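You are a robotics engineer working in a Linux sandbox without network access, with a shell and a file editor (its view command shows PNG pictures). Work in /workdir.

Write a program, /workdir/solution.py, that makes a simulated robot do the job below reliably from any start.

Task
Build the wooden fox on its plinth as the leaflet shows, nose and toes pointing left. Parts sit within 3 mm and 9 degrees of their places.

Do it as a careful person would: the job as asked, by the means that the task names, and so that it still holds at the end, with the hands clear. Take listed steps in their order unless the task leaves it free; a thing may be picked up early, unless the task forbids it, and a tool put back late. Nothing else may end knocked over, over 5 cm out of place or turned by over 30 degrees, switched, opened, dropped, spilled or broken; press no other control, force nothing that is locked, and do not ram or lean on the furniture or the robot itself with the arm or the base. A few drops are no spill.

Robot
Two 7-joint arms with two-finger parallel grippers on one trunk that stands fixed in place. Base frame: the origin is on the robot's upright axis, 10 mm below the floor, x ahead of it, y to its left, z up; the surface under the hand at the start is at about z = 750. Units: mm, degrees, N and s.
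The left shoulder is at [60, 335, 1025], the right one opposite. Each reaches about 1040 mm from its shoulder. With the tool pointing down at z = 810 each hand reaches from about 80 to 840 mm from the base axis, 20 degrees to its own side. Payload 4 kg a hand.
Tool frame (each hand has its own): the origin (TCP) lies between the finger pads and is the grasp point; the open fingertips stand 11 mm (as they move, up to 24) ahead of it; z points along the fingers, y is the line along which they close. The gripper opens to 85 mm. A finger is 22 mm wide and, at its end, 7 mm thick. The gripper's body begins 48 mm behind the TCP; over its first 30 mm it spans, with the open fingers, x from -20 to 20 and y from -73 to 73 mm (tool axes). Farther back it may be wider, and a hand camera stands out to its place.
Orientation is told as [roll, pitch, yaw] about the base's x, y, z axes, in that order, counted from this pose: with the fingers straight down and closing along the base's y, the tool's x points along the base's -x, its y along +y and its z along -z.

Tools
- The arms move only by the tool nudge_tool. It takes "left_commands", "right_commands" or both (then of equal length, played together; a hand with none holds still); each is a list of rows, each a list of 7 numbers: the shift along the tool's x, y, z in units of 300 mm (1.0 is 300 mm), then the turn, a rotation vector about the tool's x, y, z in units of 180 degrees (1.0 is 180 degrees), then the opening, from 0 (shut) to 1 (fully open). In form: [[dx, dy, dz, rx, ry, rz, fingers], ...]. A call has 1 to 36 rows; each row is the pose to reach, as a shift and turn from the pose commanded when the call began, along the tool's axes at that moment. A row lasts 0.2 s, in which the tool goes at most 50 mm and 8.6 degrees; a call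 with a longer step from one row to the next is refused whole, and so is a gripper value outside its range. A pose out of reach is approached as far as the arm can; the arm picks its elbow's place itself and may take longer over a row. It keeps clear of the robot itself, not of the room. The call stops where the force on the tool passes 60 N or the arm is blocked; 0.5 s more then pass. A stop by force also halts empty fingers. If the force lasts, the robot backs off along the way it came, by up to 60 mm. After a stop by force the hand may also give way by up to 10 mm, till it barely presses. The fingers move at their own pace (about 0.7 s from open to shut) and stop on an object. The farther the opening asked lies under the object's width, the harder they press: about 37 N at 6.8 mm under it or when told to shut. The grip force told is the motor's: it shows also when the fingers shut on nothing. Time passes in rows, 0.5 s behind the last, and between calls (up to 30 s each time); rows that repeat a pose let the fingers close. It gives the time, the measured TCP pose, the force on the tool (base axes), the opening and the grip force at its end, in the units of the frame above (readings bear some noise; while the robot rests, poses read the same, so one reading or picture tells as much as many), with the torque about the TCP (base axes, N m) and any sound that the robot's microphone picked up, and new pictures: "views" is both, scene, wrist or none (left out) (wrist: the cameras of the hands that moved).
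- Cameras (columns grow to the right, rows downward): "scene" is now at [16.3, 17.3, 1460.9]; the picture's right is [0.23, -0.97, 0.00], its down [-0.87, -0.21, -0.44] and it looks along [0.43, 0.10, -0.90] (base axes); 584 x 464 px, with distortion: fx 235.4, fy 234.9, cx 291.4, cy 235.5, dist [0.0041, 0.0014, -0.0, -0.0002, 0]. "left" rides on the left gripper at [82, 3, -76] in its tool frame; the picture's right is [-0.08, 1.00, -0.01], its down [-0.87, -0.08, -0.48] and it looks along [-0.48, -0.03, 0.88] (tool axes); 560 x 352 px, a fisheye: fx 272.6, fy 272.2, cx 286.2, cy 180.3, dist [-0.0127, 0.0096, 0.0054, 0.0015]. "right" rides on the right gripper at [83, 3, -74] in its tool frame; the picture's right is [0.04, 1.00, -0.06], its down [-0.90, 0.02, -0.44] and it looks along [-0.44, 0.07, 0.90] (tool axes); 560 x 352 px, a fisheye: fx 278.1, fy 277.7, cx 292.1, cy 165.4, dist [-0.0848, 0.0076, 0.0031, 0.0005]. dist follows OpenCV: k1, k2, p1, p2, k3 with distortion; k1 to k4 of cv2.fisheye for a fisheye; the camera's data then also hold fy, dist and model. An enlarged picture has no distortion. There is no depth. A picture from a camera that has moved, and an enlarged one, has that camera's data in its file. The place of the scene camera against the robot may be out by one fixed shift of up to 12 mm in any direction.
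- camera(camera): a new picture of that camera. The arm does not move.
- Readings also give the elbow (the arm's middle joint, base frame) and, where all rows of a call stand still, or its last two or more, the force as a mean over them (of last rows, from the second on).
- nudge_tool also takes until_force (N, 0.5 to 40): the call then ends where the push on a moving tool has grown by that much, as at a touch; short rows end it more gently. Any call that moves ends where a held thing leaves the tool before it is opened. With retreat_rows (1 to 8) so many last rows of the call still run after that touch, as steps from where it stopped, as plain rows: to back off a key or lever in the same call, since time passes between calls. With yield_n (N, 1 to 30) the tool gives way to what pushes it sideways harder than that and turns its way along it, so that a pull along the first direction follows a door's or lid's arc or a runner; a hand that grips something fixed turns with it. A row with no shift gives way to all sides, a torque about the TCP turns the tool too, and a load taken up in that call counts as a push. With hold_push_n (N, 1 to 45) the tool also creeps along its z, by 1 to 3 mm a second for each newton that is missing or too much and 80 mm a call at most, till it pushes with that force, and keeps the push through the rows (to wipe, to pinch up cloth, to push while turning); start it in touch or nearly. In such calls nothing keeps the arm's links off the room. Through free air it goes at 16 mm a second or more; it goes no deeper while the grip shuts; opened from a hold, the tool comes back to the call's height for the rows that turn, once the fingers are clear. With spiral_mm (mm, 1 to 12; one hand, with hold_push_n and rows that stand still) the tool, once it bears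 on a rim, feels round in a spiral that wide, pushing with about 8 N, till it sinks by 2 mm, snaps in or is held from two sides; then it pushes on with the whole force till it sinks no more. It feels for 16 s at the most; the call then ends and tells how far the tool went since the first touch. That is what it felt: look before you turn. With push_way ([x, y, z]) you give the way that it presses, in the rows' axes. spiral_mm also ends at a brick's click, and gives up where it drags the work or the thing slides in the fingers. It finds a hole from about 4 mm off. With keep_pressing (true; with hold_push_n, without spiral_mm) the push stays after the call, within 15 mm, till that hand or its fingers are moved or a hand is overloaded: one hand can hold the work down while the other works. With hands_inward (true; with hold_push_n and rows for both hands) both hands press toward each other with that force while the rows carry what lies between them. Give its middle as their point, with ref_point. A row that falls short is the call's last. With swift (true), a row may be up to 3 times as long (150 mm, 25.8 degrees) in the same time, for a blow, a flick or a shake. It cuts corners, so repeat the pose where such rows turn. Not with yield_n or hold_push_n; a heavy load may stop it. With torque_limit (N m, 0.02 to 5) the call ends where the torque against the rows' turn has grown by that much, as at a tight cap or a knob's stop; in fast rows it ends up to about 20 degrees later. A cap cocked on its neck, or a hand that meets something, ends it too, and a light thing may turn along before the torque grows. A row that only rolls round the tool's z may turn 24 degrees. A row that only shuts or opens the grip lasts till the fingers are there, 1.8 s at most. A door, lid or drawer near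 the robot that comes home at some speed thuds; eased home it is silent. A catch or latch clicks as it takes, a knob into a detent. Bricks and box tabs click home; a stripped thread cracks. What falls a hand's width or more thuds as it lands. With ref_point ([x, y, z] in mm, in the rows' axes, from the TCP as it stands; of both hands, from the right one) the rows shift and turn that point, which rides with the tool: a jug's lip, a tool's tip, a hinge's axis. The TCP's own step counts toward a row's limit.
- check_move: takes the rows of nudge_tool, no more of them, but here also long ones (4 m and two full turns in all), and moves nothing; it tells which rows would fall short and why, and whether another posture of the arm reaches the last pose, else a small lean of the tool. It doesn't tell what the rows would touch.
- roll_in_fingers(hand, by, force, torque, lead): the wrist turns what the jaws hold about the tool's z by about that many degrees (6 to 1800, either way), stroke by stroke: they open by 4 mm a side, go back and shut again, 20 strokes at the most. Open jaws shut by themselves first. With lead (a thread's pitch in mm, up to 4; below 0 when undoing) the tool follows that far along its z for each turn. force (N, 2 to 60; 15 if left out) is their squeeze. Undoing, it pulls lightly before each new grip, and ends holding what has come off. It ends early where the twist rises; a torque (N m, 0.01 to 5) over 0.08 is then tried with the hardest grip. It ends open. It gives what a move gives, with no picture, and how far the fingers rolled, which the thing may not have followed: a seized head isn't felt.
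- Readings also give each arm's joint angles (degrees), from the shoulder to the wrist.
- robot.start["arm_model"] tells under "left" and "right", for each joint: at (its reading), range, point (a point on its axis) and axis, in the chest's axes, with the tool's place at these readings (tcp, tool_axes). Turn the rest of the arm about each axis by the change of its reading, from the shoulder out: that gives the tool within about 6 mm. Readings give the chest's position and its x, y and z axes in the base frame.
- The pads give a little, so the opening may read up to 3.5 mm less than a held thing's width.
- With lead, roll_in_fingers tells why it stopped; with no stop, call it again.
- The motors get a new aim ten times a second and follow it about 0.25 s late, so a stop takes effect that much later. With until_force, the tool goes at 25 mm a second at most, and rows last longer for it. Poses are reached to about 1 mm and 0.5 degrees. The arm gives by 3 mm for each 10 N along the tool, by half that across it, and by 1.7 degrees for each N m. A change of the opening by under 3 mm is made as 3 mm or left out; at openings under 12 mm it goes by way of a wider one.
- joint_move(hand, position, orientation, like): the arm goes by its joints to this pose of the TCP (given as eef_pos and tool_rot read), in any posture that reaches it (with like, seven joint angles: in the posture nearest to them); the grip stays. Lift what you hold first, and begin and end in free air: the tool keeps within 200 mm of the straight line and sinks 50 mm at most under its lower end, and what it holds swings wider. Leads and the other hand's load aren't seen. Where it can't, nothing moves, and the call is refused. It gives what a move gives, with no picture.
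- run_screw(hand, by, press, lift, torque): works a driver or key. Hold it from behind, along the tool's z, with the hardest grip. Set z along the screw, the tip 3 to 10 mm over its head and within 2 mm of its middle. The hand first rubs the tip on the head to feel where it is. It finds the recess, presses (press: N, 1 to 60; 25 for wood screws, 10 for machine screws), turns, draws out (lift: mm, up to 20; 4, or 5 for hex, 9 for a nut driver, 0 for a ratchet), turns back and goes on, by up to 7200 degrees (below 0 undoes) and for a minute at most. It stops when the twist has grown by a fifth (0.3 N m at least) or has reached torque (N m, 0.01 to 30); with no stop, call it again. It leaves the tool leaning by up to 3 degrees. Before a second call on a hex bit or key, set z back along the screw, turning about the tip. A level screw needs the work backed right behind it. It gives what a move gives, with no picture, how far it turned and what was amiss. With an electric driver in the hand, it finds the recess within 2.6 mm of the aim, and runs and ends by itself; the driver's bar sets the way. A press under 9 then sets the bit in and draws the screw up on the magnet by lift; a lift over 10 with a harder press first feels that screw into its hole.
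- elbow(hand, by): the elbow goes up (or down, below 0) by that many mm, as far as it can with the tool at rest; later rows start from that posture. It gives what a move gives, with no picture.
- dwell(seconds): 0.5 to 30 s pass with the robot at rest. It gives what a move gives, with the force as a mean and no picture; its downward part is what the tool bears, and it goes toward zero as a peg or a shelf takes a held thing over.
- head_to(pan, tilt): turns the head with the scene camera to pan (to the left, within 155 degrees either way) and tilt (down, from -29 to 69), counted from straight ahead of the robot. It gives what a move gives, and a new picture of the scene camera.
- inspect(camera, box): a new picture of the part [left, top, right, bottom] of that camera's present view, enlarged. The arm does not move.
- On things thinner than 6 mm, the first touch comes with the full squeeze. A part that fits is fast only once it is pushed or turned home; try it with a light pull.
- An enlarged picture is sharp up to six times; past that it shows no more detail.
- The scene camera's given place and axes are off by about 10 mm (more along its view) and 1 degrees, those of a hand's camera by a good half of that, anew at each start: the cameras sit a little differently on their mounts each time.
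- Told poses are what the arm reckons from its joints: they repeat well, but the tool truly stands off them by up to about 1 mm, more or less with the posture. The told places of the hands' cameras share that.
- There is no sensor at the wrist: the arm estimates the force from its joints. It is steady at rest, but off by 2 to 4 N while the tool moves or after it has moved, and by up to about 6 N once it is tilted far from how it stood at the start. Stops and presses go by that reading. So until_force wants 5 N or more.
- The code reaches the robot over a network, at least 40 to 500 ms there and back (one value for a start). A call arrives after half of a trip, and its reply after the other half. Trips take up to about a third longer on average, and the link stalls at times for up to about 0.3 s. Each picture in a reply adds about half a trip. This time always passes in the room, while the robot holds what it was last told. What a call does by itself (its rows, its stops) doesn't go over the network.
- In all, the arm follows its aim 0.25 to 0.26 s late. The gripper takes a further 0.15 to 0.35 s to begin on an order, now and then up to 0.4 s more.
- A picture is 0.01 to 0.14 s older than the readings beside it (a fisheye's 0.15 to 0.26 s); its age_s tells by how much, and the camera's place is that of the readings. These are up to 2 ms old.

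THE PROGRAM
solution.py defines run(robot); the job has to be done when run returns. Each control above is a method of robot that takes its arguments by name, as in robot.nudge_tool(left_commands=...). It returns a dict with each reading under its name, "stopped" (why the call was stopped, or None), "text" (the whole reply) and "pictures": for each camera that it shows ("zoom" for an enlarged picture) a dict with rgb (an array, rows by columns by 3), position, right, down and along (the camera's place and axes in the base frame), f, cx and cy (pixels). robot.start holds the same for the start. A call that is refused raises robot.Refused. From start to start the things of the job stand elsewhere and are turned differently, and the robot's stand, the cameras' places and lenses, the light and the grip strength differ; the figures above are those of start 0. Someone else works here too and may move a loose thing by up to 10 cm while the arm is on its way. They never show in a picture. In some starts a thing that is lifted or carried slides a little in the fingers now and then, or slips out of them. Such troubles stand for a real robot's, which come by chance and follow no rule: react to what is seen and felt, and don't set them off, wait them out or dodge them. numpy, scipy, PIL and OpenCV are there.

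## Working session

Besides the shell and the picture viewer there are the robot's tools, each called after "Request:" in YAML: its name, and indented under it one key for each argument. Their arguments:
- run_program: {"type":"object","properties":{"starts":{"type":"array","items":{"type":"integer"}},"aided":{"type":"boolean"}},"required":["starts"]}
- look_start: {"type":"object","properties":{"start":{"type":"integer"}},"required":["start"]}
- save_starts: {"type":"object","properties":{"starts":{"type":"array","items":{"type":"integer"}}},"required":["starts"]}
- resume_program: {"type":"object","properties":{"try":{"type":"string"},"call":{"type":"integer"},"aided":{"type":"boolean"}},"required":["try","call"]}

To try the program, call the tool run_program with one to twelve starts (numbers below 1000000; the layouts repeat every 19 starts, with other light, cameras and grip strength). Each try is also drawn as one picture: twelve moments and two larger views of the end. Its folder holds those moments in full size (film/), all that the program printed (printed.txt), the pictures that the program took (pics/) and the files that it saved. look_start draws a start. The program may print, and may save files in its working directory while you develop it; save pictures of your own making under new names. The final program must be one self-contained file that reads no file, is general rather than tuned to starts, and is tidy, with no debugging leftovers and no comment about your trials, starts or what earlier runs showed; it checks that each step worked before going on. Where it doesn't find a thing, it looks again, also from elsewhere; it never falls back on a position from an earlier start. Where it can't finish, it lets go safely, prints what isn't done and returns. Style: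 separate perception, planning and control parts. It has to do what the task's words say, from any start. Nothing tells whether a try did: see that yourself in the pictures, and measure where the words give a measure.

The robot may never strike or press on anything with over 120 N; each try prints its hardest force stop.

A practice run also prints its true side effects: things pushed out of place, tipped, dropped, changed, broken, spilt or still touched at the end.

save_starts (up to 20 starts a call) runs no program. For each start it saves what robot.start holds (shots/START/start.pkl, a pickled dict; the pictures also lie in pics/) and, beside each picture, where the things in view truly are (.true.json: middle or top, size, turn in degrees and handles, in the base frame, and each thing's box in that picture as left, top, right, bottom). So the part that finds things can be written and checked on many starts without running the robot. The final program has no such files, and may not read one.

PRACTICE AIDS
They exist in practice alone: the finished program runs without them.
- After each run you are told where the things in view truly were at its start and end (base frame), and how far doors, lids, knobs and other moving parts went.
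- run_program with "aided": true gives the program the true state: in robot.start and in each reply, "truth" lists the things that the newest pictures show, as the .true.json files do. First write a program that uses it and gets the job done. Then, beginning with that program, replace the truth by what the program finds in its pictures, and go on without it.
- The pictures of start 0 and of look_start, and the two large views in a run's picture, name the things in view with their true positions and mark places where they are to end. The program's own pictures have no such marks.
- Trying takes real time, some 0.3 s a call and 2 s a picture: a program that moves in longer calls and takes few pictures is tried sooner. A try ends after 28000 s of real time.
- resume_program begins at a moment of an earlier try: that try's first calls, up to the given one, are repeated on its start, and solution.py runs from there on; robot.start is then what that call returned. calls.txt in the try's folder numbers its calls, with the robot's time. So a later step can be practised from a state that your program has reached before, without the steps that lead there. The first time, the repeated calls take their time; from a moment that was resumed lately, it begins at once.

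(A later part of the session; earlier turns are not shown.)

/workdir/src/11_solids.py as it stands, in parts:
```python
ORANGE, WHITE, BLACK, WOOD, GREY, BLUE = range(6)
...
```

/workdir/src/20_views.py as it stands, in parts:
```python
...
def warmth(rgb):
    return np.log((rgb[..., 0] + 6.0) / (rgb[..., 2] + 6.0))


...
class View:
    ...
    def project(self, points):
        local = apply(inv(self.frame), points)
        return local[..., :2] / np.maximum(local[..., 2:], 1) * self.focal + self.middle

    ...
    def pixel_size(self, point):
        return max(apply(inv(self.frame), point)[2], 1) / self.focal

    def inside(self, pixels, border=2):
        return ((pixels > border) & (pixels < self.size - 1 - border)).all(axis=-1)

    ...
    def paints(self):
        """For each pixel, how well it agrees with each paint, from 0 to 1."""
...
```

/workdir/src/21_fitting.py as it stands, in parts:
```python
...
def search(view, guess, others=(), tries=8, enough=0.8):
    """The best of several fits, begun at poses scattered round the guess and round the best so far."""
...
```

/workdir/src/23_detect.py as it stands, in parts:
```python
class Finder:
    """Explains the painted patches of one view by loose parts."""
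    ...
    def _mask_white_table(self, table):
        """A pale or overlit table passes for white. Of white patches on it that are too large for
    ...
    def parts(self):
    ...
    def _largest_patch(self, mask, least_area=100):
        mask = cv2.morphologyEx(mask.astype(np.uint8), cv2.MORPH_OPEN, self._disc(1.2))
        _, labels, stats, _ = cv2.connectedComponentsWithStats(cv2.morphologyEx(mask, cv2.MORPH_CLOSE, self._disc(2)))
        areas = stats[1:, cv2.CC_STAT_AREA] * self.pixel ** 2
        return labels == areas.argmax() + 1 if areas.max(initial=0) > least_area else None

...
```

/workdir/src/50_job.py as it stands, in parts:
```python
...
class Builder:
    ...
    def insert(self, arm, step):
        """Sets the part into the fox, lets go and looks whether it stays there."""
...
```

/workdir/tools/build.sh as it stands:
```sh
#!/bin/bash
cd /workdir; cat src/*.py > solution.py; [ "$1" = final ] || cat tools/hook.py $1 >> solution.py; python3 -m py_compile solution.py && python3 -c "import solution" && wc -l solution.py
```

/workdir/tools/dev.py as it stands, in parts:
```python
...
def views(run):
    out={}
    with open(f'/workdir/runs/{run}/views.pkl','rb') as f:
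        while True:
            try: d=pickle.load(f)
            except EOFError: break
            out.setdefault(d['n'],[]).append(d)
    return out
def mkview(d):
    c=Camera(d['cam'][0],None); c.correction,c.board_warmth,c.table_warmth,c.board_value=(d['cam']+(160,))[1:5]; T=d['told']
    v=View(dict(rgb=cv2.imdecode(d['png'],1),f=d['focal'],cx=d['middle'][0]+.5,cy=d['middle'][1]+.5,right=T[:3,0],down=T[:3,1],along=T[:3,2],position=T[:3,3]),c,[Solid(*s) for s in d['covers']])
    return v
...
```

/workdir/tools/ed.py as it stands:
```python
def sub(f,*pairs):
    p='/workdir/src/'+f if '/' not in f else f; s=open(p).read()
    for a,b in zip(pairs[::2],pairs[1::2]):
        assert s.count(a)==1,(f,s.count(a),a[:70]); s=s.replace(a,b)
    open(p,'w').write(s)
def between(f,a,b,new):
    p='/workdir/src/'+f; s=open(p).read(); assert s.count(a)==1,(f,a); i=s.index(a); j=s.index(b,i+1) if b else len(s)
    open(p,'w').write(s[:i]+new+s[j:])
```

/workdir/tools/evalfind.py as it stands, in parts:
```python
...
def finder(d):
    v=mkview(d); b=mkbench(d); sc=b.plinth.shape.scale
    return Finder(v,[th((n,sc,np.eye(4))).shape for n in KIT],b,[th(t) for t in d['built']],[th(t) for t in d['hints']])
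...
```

View /workdir/tmp/a.png

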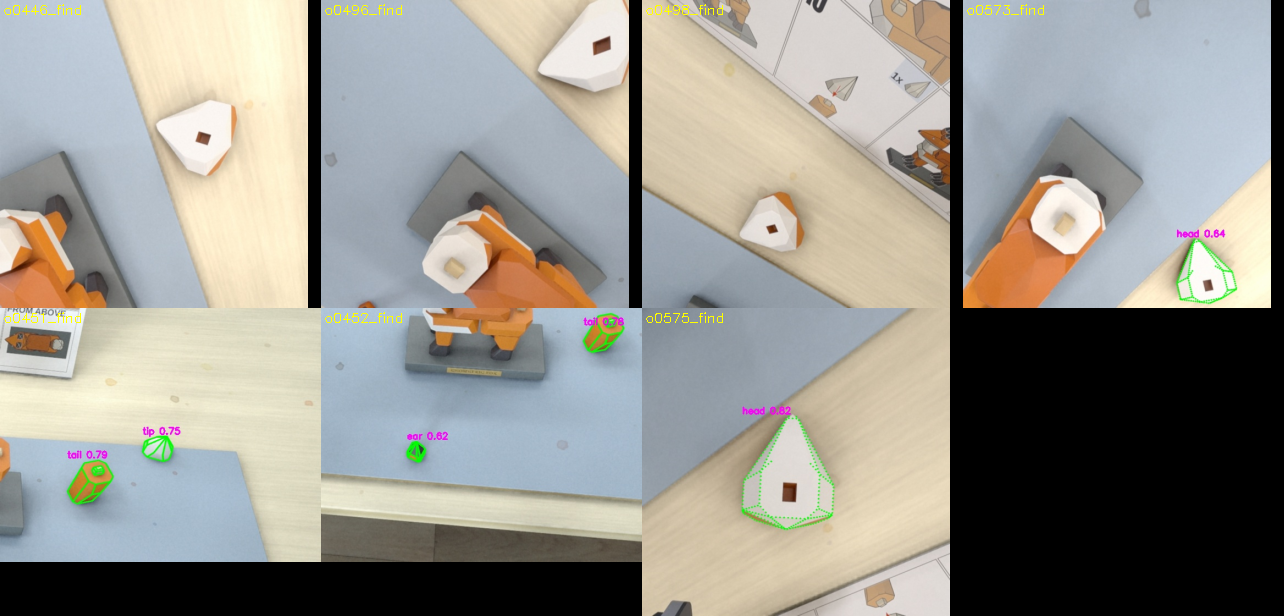

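```bash
cd /workdir && cat tools/evalfind.py; cat tools/dbg.py | head -50; nproc
```

```text
"""evalfind.py scene|hand rerun(0/1) runs... : Finder results against the truth at the start"""
import sys; sys.path.insert(0,'/workdir/tools')
from dev import *
import re, multiprocessing as mp
cv2.setNumThreads(1)
def truth(start):
    f=glob.glob(f'/workdir/shots/{int(start)%19}/pics/*scene.true.json')
    out=[]
    for t in json.load(open(f[0]))['things']:
        out.append((next(k for k in ('paw','foreleg','thigh','chest','haunch','neck','head','ear','tail','back') if k in t['name'].split()),np.array(t['centre']),t['yaw'],t['tilt']))
    return out
def picks(run):
    out=[]; last=None
    for l in open(f'/workdir/runs/{run}/out.txt'):
        m=re.search(r'#(\d+)\] +locate (\w+)@\[([^\]]*)\]',l)
        if m: last=(int(m.group(1)),m.group(2),np.array(m.group(3).split(),float))
        if ' fingers ' in l and last: out.append(last)
    return out
def boxc(t): return apply(t.pose,(t.shape.corners.min(0)+t.shape.corners.max(0))/2)
def finder(d):
    v=mkview(d); b=mkbench(d); sc=b.plinth.shape.scale
    return Finder(v,[th((n,sc,np.eye(4))).shape for n in KIT],b,[th(t) for t in d['built']],[th(t) for t in d['hints']])
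def one(a):
    run,kind,rerun=a; T=truth(run.split('start')[1]); P=picks(run); res=[]; seen=set()
    for n,ds in views(run).items():
        for d in ds:
            if d['kind']!='find' or (d['cam'][0]=='scene')!=(kind=='scene'): continue
            key=tuple(d['middle'].round(-1))+tuple((d['told'][:3,3]/15).round())+tuple((d['told'][:3,2]*10).round())
            if key in seen or n>int(__import__('os').environ.get('MAXN',420)): continue
            seen.add(key)
            v=mkview(d); t0=time.time(); F=finder(d).parts() if rerun else [th(t) for t in d['result']]; dt=time.time()-t0
            res.append(('time',dt)); used=set()
            for name,c,yaw,tilt in T:
                if any(k<n and nm==name and norm((p-c)[:2])<30 for k,nm,p in P): continue
                near=[f for f in F if norm((boxc(f)-c)[:2])<14]; used|=set(near)
                if not v.inside(v.project(c),(th((name,1,np.eye(4))).shape.radius+3)/v.pixel_size(c)) or not unhidden(c[None],v.covers,v.eye)[0]: continue
                if not near: res.append(('miss',run,n,name,c)); continue
                f=near[0]; dy=(np.degrees(np.arctan2(f.pose[1,0],f.pose[0,0]))-yaw+180)%360-180
                if f.shape.reversible: dy=(dy+90)%180-90
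                e=boxc(f)-c
                k='name' if f.shape.name!=name else 'turn' if abs(f.tilt-tilt)>10 or (tilt<45 and abs(dy)>12) else 'place' if norm(e)>(3.5 if kind!='scene' else 12) else 'ok'
                res.append((k,run,n,name,f.shape.name,round(float(f.match),2),round(dy),round(f.tilt),tilt,e.round(1)))
            for f in F:
                if f not in used and f.shape.name!='tip': res.append(('extra',run,n,S(f)))
    return res
if __name__=='__main__':
    with mp.Pool(2) as p: R=sum(p.map(one,[(r.split('/')[-1],sys.argv[1],int(sys.argv[2])) for r in sys.argv[3:]],1),[])
    from collections import Counter
    print(Counter(r[0] for r in R),'sec/view',np.mean([r[1] for r in R if r[0]=='time']).round(1),'ok match pct 1,5,25,50',np.percentile([r[5] for r in R if r[0]=='ok'],[1,5,25,50]))
    for r in sorted((r for r in R if r[0] not in('ok','time')),key=lambda r:r[0])[:int(__import__('os').environ.get('N',60))]: print(*r)
import sys; sys.path.insert(0,'/workdir/tools')
from evalfind import *
ims=[]
for a in sys.argv[1:]:
    run,n=a.split(':'); d=[x for x in views(run)[int(n)] if x['kind']=='find'][0]; F=finder(d); print('==',a,np.round(d['cam'][2:],2))
    of=F._fit
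    def f(g,*a,**k):
        r=of(g,*a,**k); L.append(f'{r.shape.name}/{r.tilt:.0f}/{r.edges:.2f}/{r.paint:.2f}'); return r
    F._fit=f; oe=F._explain
    def e(p):
        global L; L=[]; r=oe(p); print('  patch',np.argwhere(p).mean(0)[::-1].round(),round(p.sum()*F.pixel**2),'->',S(r)); 
        if not r or r.match<.7: print('     ',' '.join(L[:22]))
        return r
    F._explain=e; R=F.parts()
    ims+=[np.vstack([cv2.resize(x,(300,300)) for x in (draw(F.view,R,R),(F.paints[...,::-1]*np.where(F.blind,90,255)[...,None]).astype(np.uint8))])]
cv2.imwrite('/workdir/tmp/a.png',np.hstack(ims))
2
```

```bash
cd /workdir && python3 tools/dbg.py 035_start940016:446 035_start940016:498 035_start940016:573 035_start940016:575 | cut -c1-250; ls runs/030_start810005 | grep -c find; grep -n "neck" runs/030_start810005/out.txt | head -8 | cut -c1-200
```

```text
== 035_start940016:446 [ -0.18   0.3  159.68]
  patch [476.  73.] 1063 -> None
      neck/153/0.06/0.83 neck/152/0.06/0.82 tip/2/0.04/0.87 neck/149/0.05/0.82 tip/85/0.06/0.92 tip/10/0.06/0.93 tip/118/0.04/0.90 neck/142/0.04/0.78 neck/151/0.10/0.83 neck/146/0.05/0.82 neck/99/0.07/0.82 neck/148/0.02/0.66 tip/118/0.04/0.90 tip/105
  patch [387. 299.] 193 -> None
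      
  patch [421. 224.] 152 -> None
      
  patch [347. 199.] 112 -> None
      
== 035_start940016:498 [ -0.18   0.3  159.68]
  patch [513. 324.] 1936 -> None
      paw/130/0.23/0.62 paw/96/0.27/0.62 paw/90/0.25/0.46 paw/173/0.26/0.59 ear/6/0.29/0.60 ear/16/0.41/0.56 ear/3/0.27/0.54 paw/87/0.20/0.51 paw/10/0.23/0.52 paw/88/0.19/0.42 paw/109/0.23/0.52 paw/87/0.23/0.57 paw/173/0.46/0.58 paw/94/0.22/0.54 ear/
  patch [255. 391.] 1023 -> None
      neck/164/0.29/0.87 neck/100/0.26/0.76 tip/93/0.23/0.79 tip/102/0.15/0.68 tip/115/0.32/0.70 tip/111/0.13/0.74 neck/98/0.22/0.72 neck/164/0.33/0.87 neck/102/0.20/0.77 neck/101/0.33/0.78 tip/72/0.22/0.66 tip/101/0.15/0.81 tip/87/0.29/0.71 tip/95/0
  patch [409. 275.] 365 -> None
      tip/118/0.18/0.99 tip/104/0.22/0.95 tip/116/0.31/0.99 tip/101/0.18/0.99 tip/85/0.23/0.99 tip/84/0.29/0.99 tip/105/0.29/0.99 neck/98/0.10/0.81 tip/110/0.32/0.95 tip/114/0.24/1.00 tip/119/0.21/1.00 tip/108/0.12/0.91 tip/117/0.25/1.00 tip/114/0.28
== 035_start940016:573 [ -0.18   0.3  159.68]
  patch [442. 500.] 1566 -> head@[721.8 -72.5 778.2] yaw -41.8 tilt 148.6 m0.64 p0.95 s1.00
      head/149/0.68/0.95 neck/104/0.23/0.94 neck/135/0.23/0.95 neck/175/0.15/0.93 neck/99/0.24/0.95 head/136/0.23/0.82 head/152/0.16/0.86 head/149/0.67/0.95 head/157/0.18/0.67 head/141/0.27/0.51 head/159/0.20/0.61 head/141/0.21/0.84 head/156/0.30/0.8
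== 035_start940016:575 [ -0.18   0.3  159.68]
  patch [296. 364.] 417 -> head@[721.4 -72.3 778.6] yaw -41.6 tilt 148.7 m0.82 p0.94 s1.00
  patch [305. 542.] 321 -> None
      
219
265:[508 493 #343] STEP neck (-10, 0)
301:[648 607 #410] TROUBLE no neck is to be seen
302:[648 607 #410] STEP neck (-10, 0)
345:[798 728 #484] TROUBLE no neck is to be seen
346:[798 728 #484] STEP neck (-10, 0)
391:[967 864 #573] TROUBLE no neck is to be seen
392:[967 864 #573] STEP neck (-10, 0)
428:[1109 984 #639] TROUBLE no neck is to be seen
```

View /workdir/tmp/a.png

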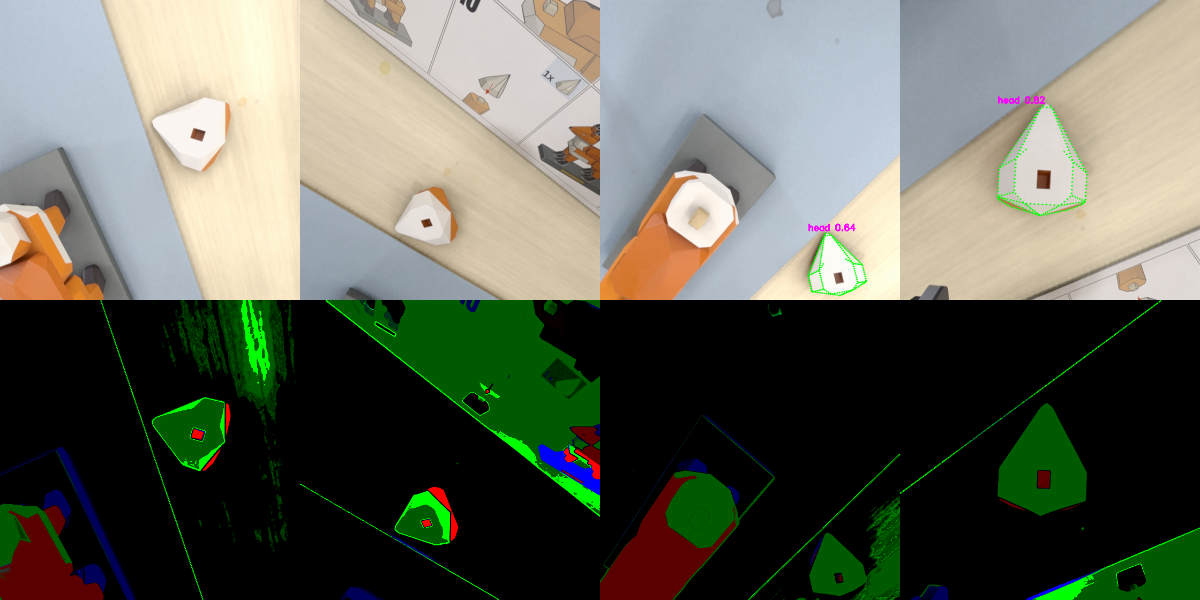

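```bash
cd /workdir && grep -n "parts.*neck\|locate neck" runs/030_start810005/out.txt | head -3 | cut -c1-160; cat > tmp/w1.py <<'E'
import sys; sys.path.insert(0,'/workdir/tools')
from evalfind import *
old=Finder._mask_white_table
def mk(local,length):
    def f(self,table):
        white, shade = table & (self.view.paints[..., WHITE] > 0.3), warmth(self.view.smooth)
        for _ in range(4):
            patch = self._largest_patch(white & ~self.blind, 2500)
            if patch is None: break
            if max(cv2.minAreaRect(np.argwhere(patch).astype(np.float32))[1])*self.pixel<length: white&=~patch
            else: self.blind |= white & (patch|(not local)) & (abs(shade - np.median(shade[patch & ~self.blind])) < 0.035)
    return f
VAR=dict(old=old,long=mk(False,100),local=mk(True,100))
def cases():
    for run,name,c,lo,hi in CASES:
        seen=set()
        for n,ds in views(run).items():
            for d in ds:
                if d['kind']=='find' and lo<n<hi:
                    key=tuple(d['middle'].round(-1))+tuple((d['told'][:3,3]/15).round())+tuple((d['told'][:3,2]*10).round())
                    v=mkview(d)
                    if key not in seen and v.inside(v.project(np.array(c)),25/v.pixel_size(np.array(c))): yield run,n,name,np.array(c),d
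                    seen.add(key)
def one(a):
    run,n,name,c,d=a; out=[]
    for k,f in VAR.items():
        Finder._mask_white_table=f; t0=time.time(); R=finder(d).parts()
        hit=[r for r in R if r.shape.name==name and norm((r.centre-c)[:2])<20]
        out.append(f"{k}: {'%.2f/%3.0f'%(hit[0].match,hit[0].tilt) if hit else '  --    '} n{len(R)-len(hit)} {time.time()-t0:.1f}s")
    return f"{run[-6:]} {n} {d['cam'][0]:5} "+' | '.join(out)
import re
l=[x for x in open('/workdir/runs/030_start810005/out.txt') if 'locate neck' in x][0]
m=re.search(r'#(\d+)\].*?@\[([^\]]*)\]',l)
CASES=[('035_start940016','head',(715,-68,760),444,577),('030_start810005','neck',np.array(m.group(2).split(),float)+[0,0,10],0,int(m.group(1)))]
if __name__=='__main__':
    with mp.Pool(2) as p:
        for r in p.map(one,list(cases()),1): print(r)
E
timeout 560 python3 tmp/w1.py
```

```text
500:[1339 1181 #754]  parts left chest@[401.8 403.6 824. ] yaw 169.1 tilt 80.1 m0.64 p0.82 s1.00; chest@[376.2 384.9 826.1] yaw -178.3 tilt 92.5 m0.68 p0.84 s0.
504:[1352 1191 #759]  parts left neck@[400.8 475.4 744.6] yaw -135.4 tilt 17.0 m0.82 p0.99 s1.00
508:[1360 1196 #763]  locate neck@[400.8 475.4 744.9] yaw -135.4 tilt 17.0 m0.85 p0.99 s1.00 miss [-0.1 0.1 0.28 -0.06 0. -0.01]
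940016 446 right old:   --     n0 2.5s | long: 0.73/149 n0 1.2s | local: 0.73/149 n0 1.2s
940016 453 scene old:   --     n1 2.8s | long:   --     n1 1.5s | local: 0.77/149 n1 1.2s
940016 496 right old:   --     n0 1.2s | long: 0.74/149 n0 0.4s | local: 0.74/149 n0 0.5s
940016 498 right old:   --     n0 2.5s | long:   --     n0 2.5s | local: 0.86/149 n0 2.0s
940016 573 right old: 0.64/149 n0 1.4s | long: 0.64/149 n0 1.2s | local: 0.64/149 n0 1.4s
940016 575 right old: 0.82/149 n0 0.5s | long: 0.82/149 n0 1.3s | local: 0.82/149 n0 1.3s
810005 59 scene old: 0.75/ 17 n8 5.1s | long: 0.75/ 17 n8 3.7s | local: 0.75/ 17 n7 4.2s
810005 61 scene old: 0.76/ 18 n1 2.5s | long: 0.76/ 18 n1 1.3s | local: 0.76/ 18 n1 1.3s
810005 382 left  old: 0.77/ 16 n0 1.6s | long: 0.77/ 16 n0 1.5s | local: 0.77/ 16 n0 1.5s
810005 455 left  old: 0.75/ 17 n0 1.9s | long: 0.75/ 17 n0 1.9s | local: 0.75/ 17 n0 2.0s
810005 538 left  old: 0.86/ 17 n0 3.4s | long: 0.86/ 17 n0 3.3s | local: 0.86/ 17 n0 3.3s
810005 542 left  old: 0.81/ 17 n0 1.8s | long: 0.81/ 17 n0 1.7s | local: 0.81/ 17 n0 1.7s
810005 611 left  old: 0.74/ 16 n0 2.6s | long: 0.74/ 16 n0 2.7s | local: 0.74/ 16 n0 2.7s
810005 683 left  old: 0.66/ 16 n0 3.8s | long: 0.66/ 16 n0 3.9s | local: 0.66/ 16 n0 3.9s
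810005 759 left  old: 0.82/ 17 n0 1.3s | long: 0.82/ 17 n0 1.3s | local: 0.82/ 17 n0 2.2s
```

```bash
cd /workdir && python3 - <<'E'
import sys; sys.path.insert(0,'tools')
from ed import *
between('23_detect.py','    def _mask_white_table','    def parts(self)','''    def _mask_white_table(self, table):
        """A pale or overlit table passes for white. Of white patches on it that are too long for
        a part, the prevailing shade is left out."""
        white, shade = table & (self.view.paints[..., WHITE] > 0.3), warmth(self.view.smooth)
        for _ in range(4):
            patch = self._largest_patch(white & ~self.blind, 2500)
            if patch is None:
                break
            if max(cv2.minAreaRect(np.argwhere(patch).astype(np.float32))[1]) * self.pixel > 100:
                self.blind |= patch & white & (abs(shade - np.median(shade[patch & ~self.blind])) < 0.035)
            else:
                white &= ~patch

''')
E
tools/build.sh; R="runs/030_start810005 runs/035_start940016 runs/035_start940008 runs/035_start940007 runs/035_start940012 runs/035_start940015"; for k in hand scene; do N=0 MAXN=300 python3 tools/evalfind.py $k 0 $R; N=14 MAXN=300 timeout 280 python3 tools/evalfind.py $k 1 $R | cut -c1-170; done
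```

```text
2163 solution.py
Counter({'ok': 73, 'time': 70, 'extra': 5, 'miss': 1}) sec/view 0.0 ok match pct 1,5,25,50 [0.75 0.79 0.84 0.87]
Counter({'ok': 73, 'time': 70, 'extra': 5, 'miss': 1}) sec/view 0.7 ok match pct 1,5,25,50 [0.75 0.79 0.84 0.87]
extra 035_start940016 300 haunch@[ 394.7 -171.9  752. ] yaw 2.7 tilt 0.3 m0.82 p0.97 s1.00
extra 035_start940012 176 paw@[498.6  17.6 749.5] yaw 18.6 tilt 90.0 m0.88 p0.97 s1.00
extra 035_start940012 198 paw@[498.3  18.  749.3] yaw 19.0 tilt 89.9 m0.91 p0.98 s1.00
extra 035_start940012 218 paw@[458.1  33.6 749.3] yaw -20.2 tilt 90.1 m0.89 p0.98 s1.00
extra 035_start940012 243 paw@[453.1  20.7 741.4] yaw -60.3 tilt 0.1 m0.86 p0.92 s1.00
miss 035_start940016 300 haunch [ 387. -118.  768.]
Counter({'ok': 162, 'time': 60, 'extra': 5, 'miss': 4, 'place': 2, 'turn': 1}) sec/view 0.1 ok match pct 1,5,25,50 [0.67 0.68 0.74 0.77]
Counter({'ok': 166, 'time': 60, 'extra': 5, 'place': 2, 'turn': 1}) sec/view 2.3 ok match pct 1,5,25,50 [0.67 0.68 0.74 0.77]
extra 030_start810005 58 thigh@[704.  259.  750.1] yaw -17.0 tilt 14.2 m0.55 p0.97 s0.84
extra 035_start940007 62 paw@[949.3 -61.2 754.7] yaw -135.8 tilt 104.9 m0.50 p0.88 s1.00
extra 035_start940015 58 neck@[ 753.8 -223.8  765.4] yaw -24.8 tilt 137.6 m0.54 p0.99 s1.00
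extra 035_start940015 60 neck@[ 754.7 -216.   765.3] yaw -22.7 tilt 137.6 m0.54 p0.99 s1.00
extra 035_start940015 61 tail@[300.1  45.  783.8] yaw 22.5 tilt 141.9 m0.59 p0.96 s0.57
place 035_start940016 60 ear ear 0.72 2 0 0 [ 6.2 -7.1 -8.3]
place 035_start940016 62 ear ear 0.72 2 0 0 [ 6.2 -7.1 -8.3]
turn 035_start940007 61 paw paw 0.6 -21 108 0 [ 2.1  0.5 -0.1]
```

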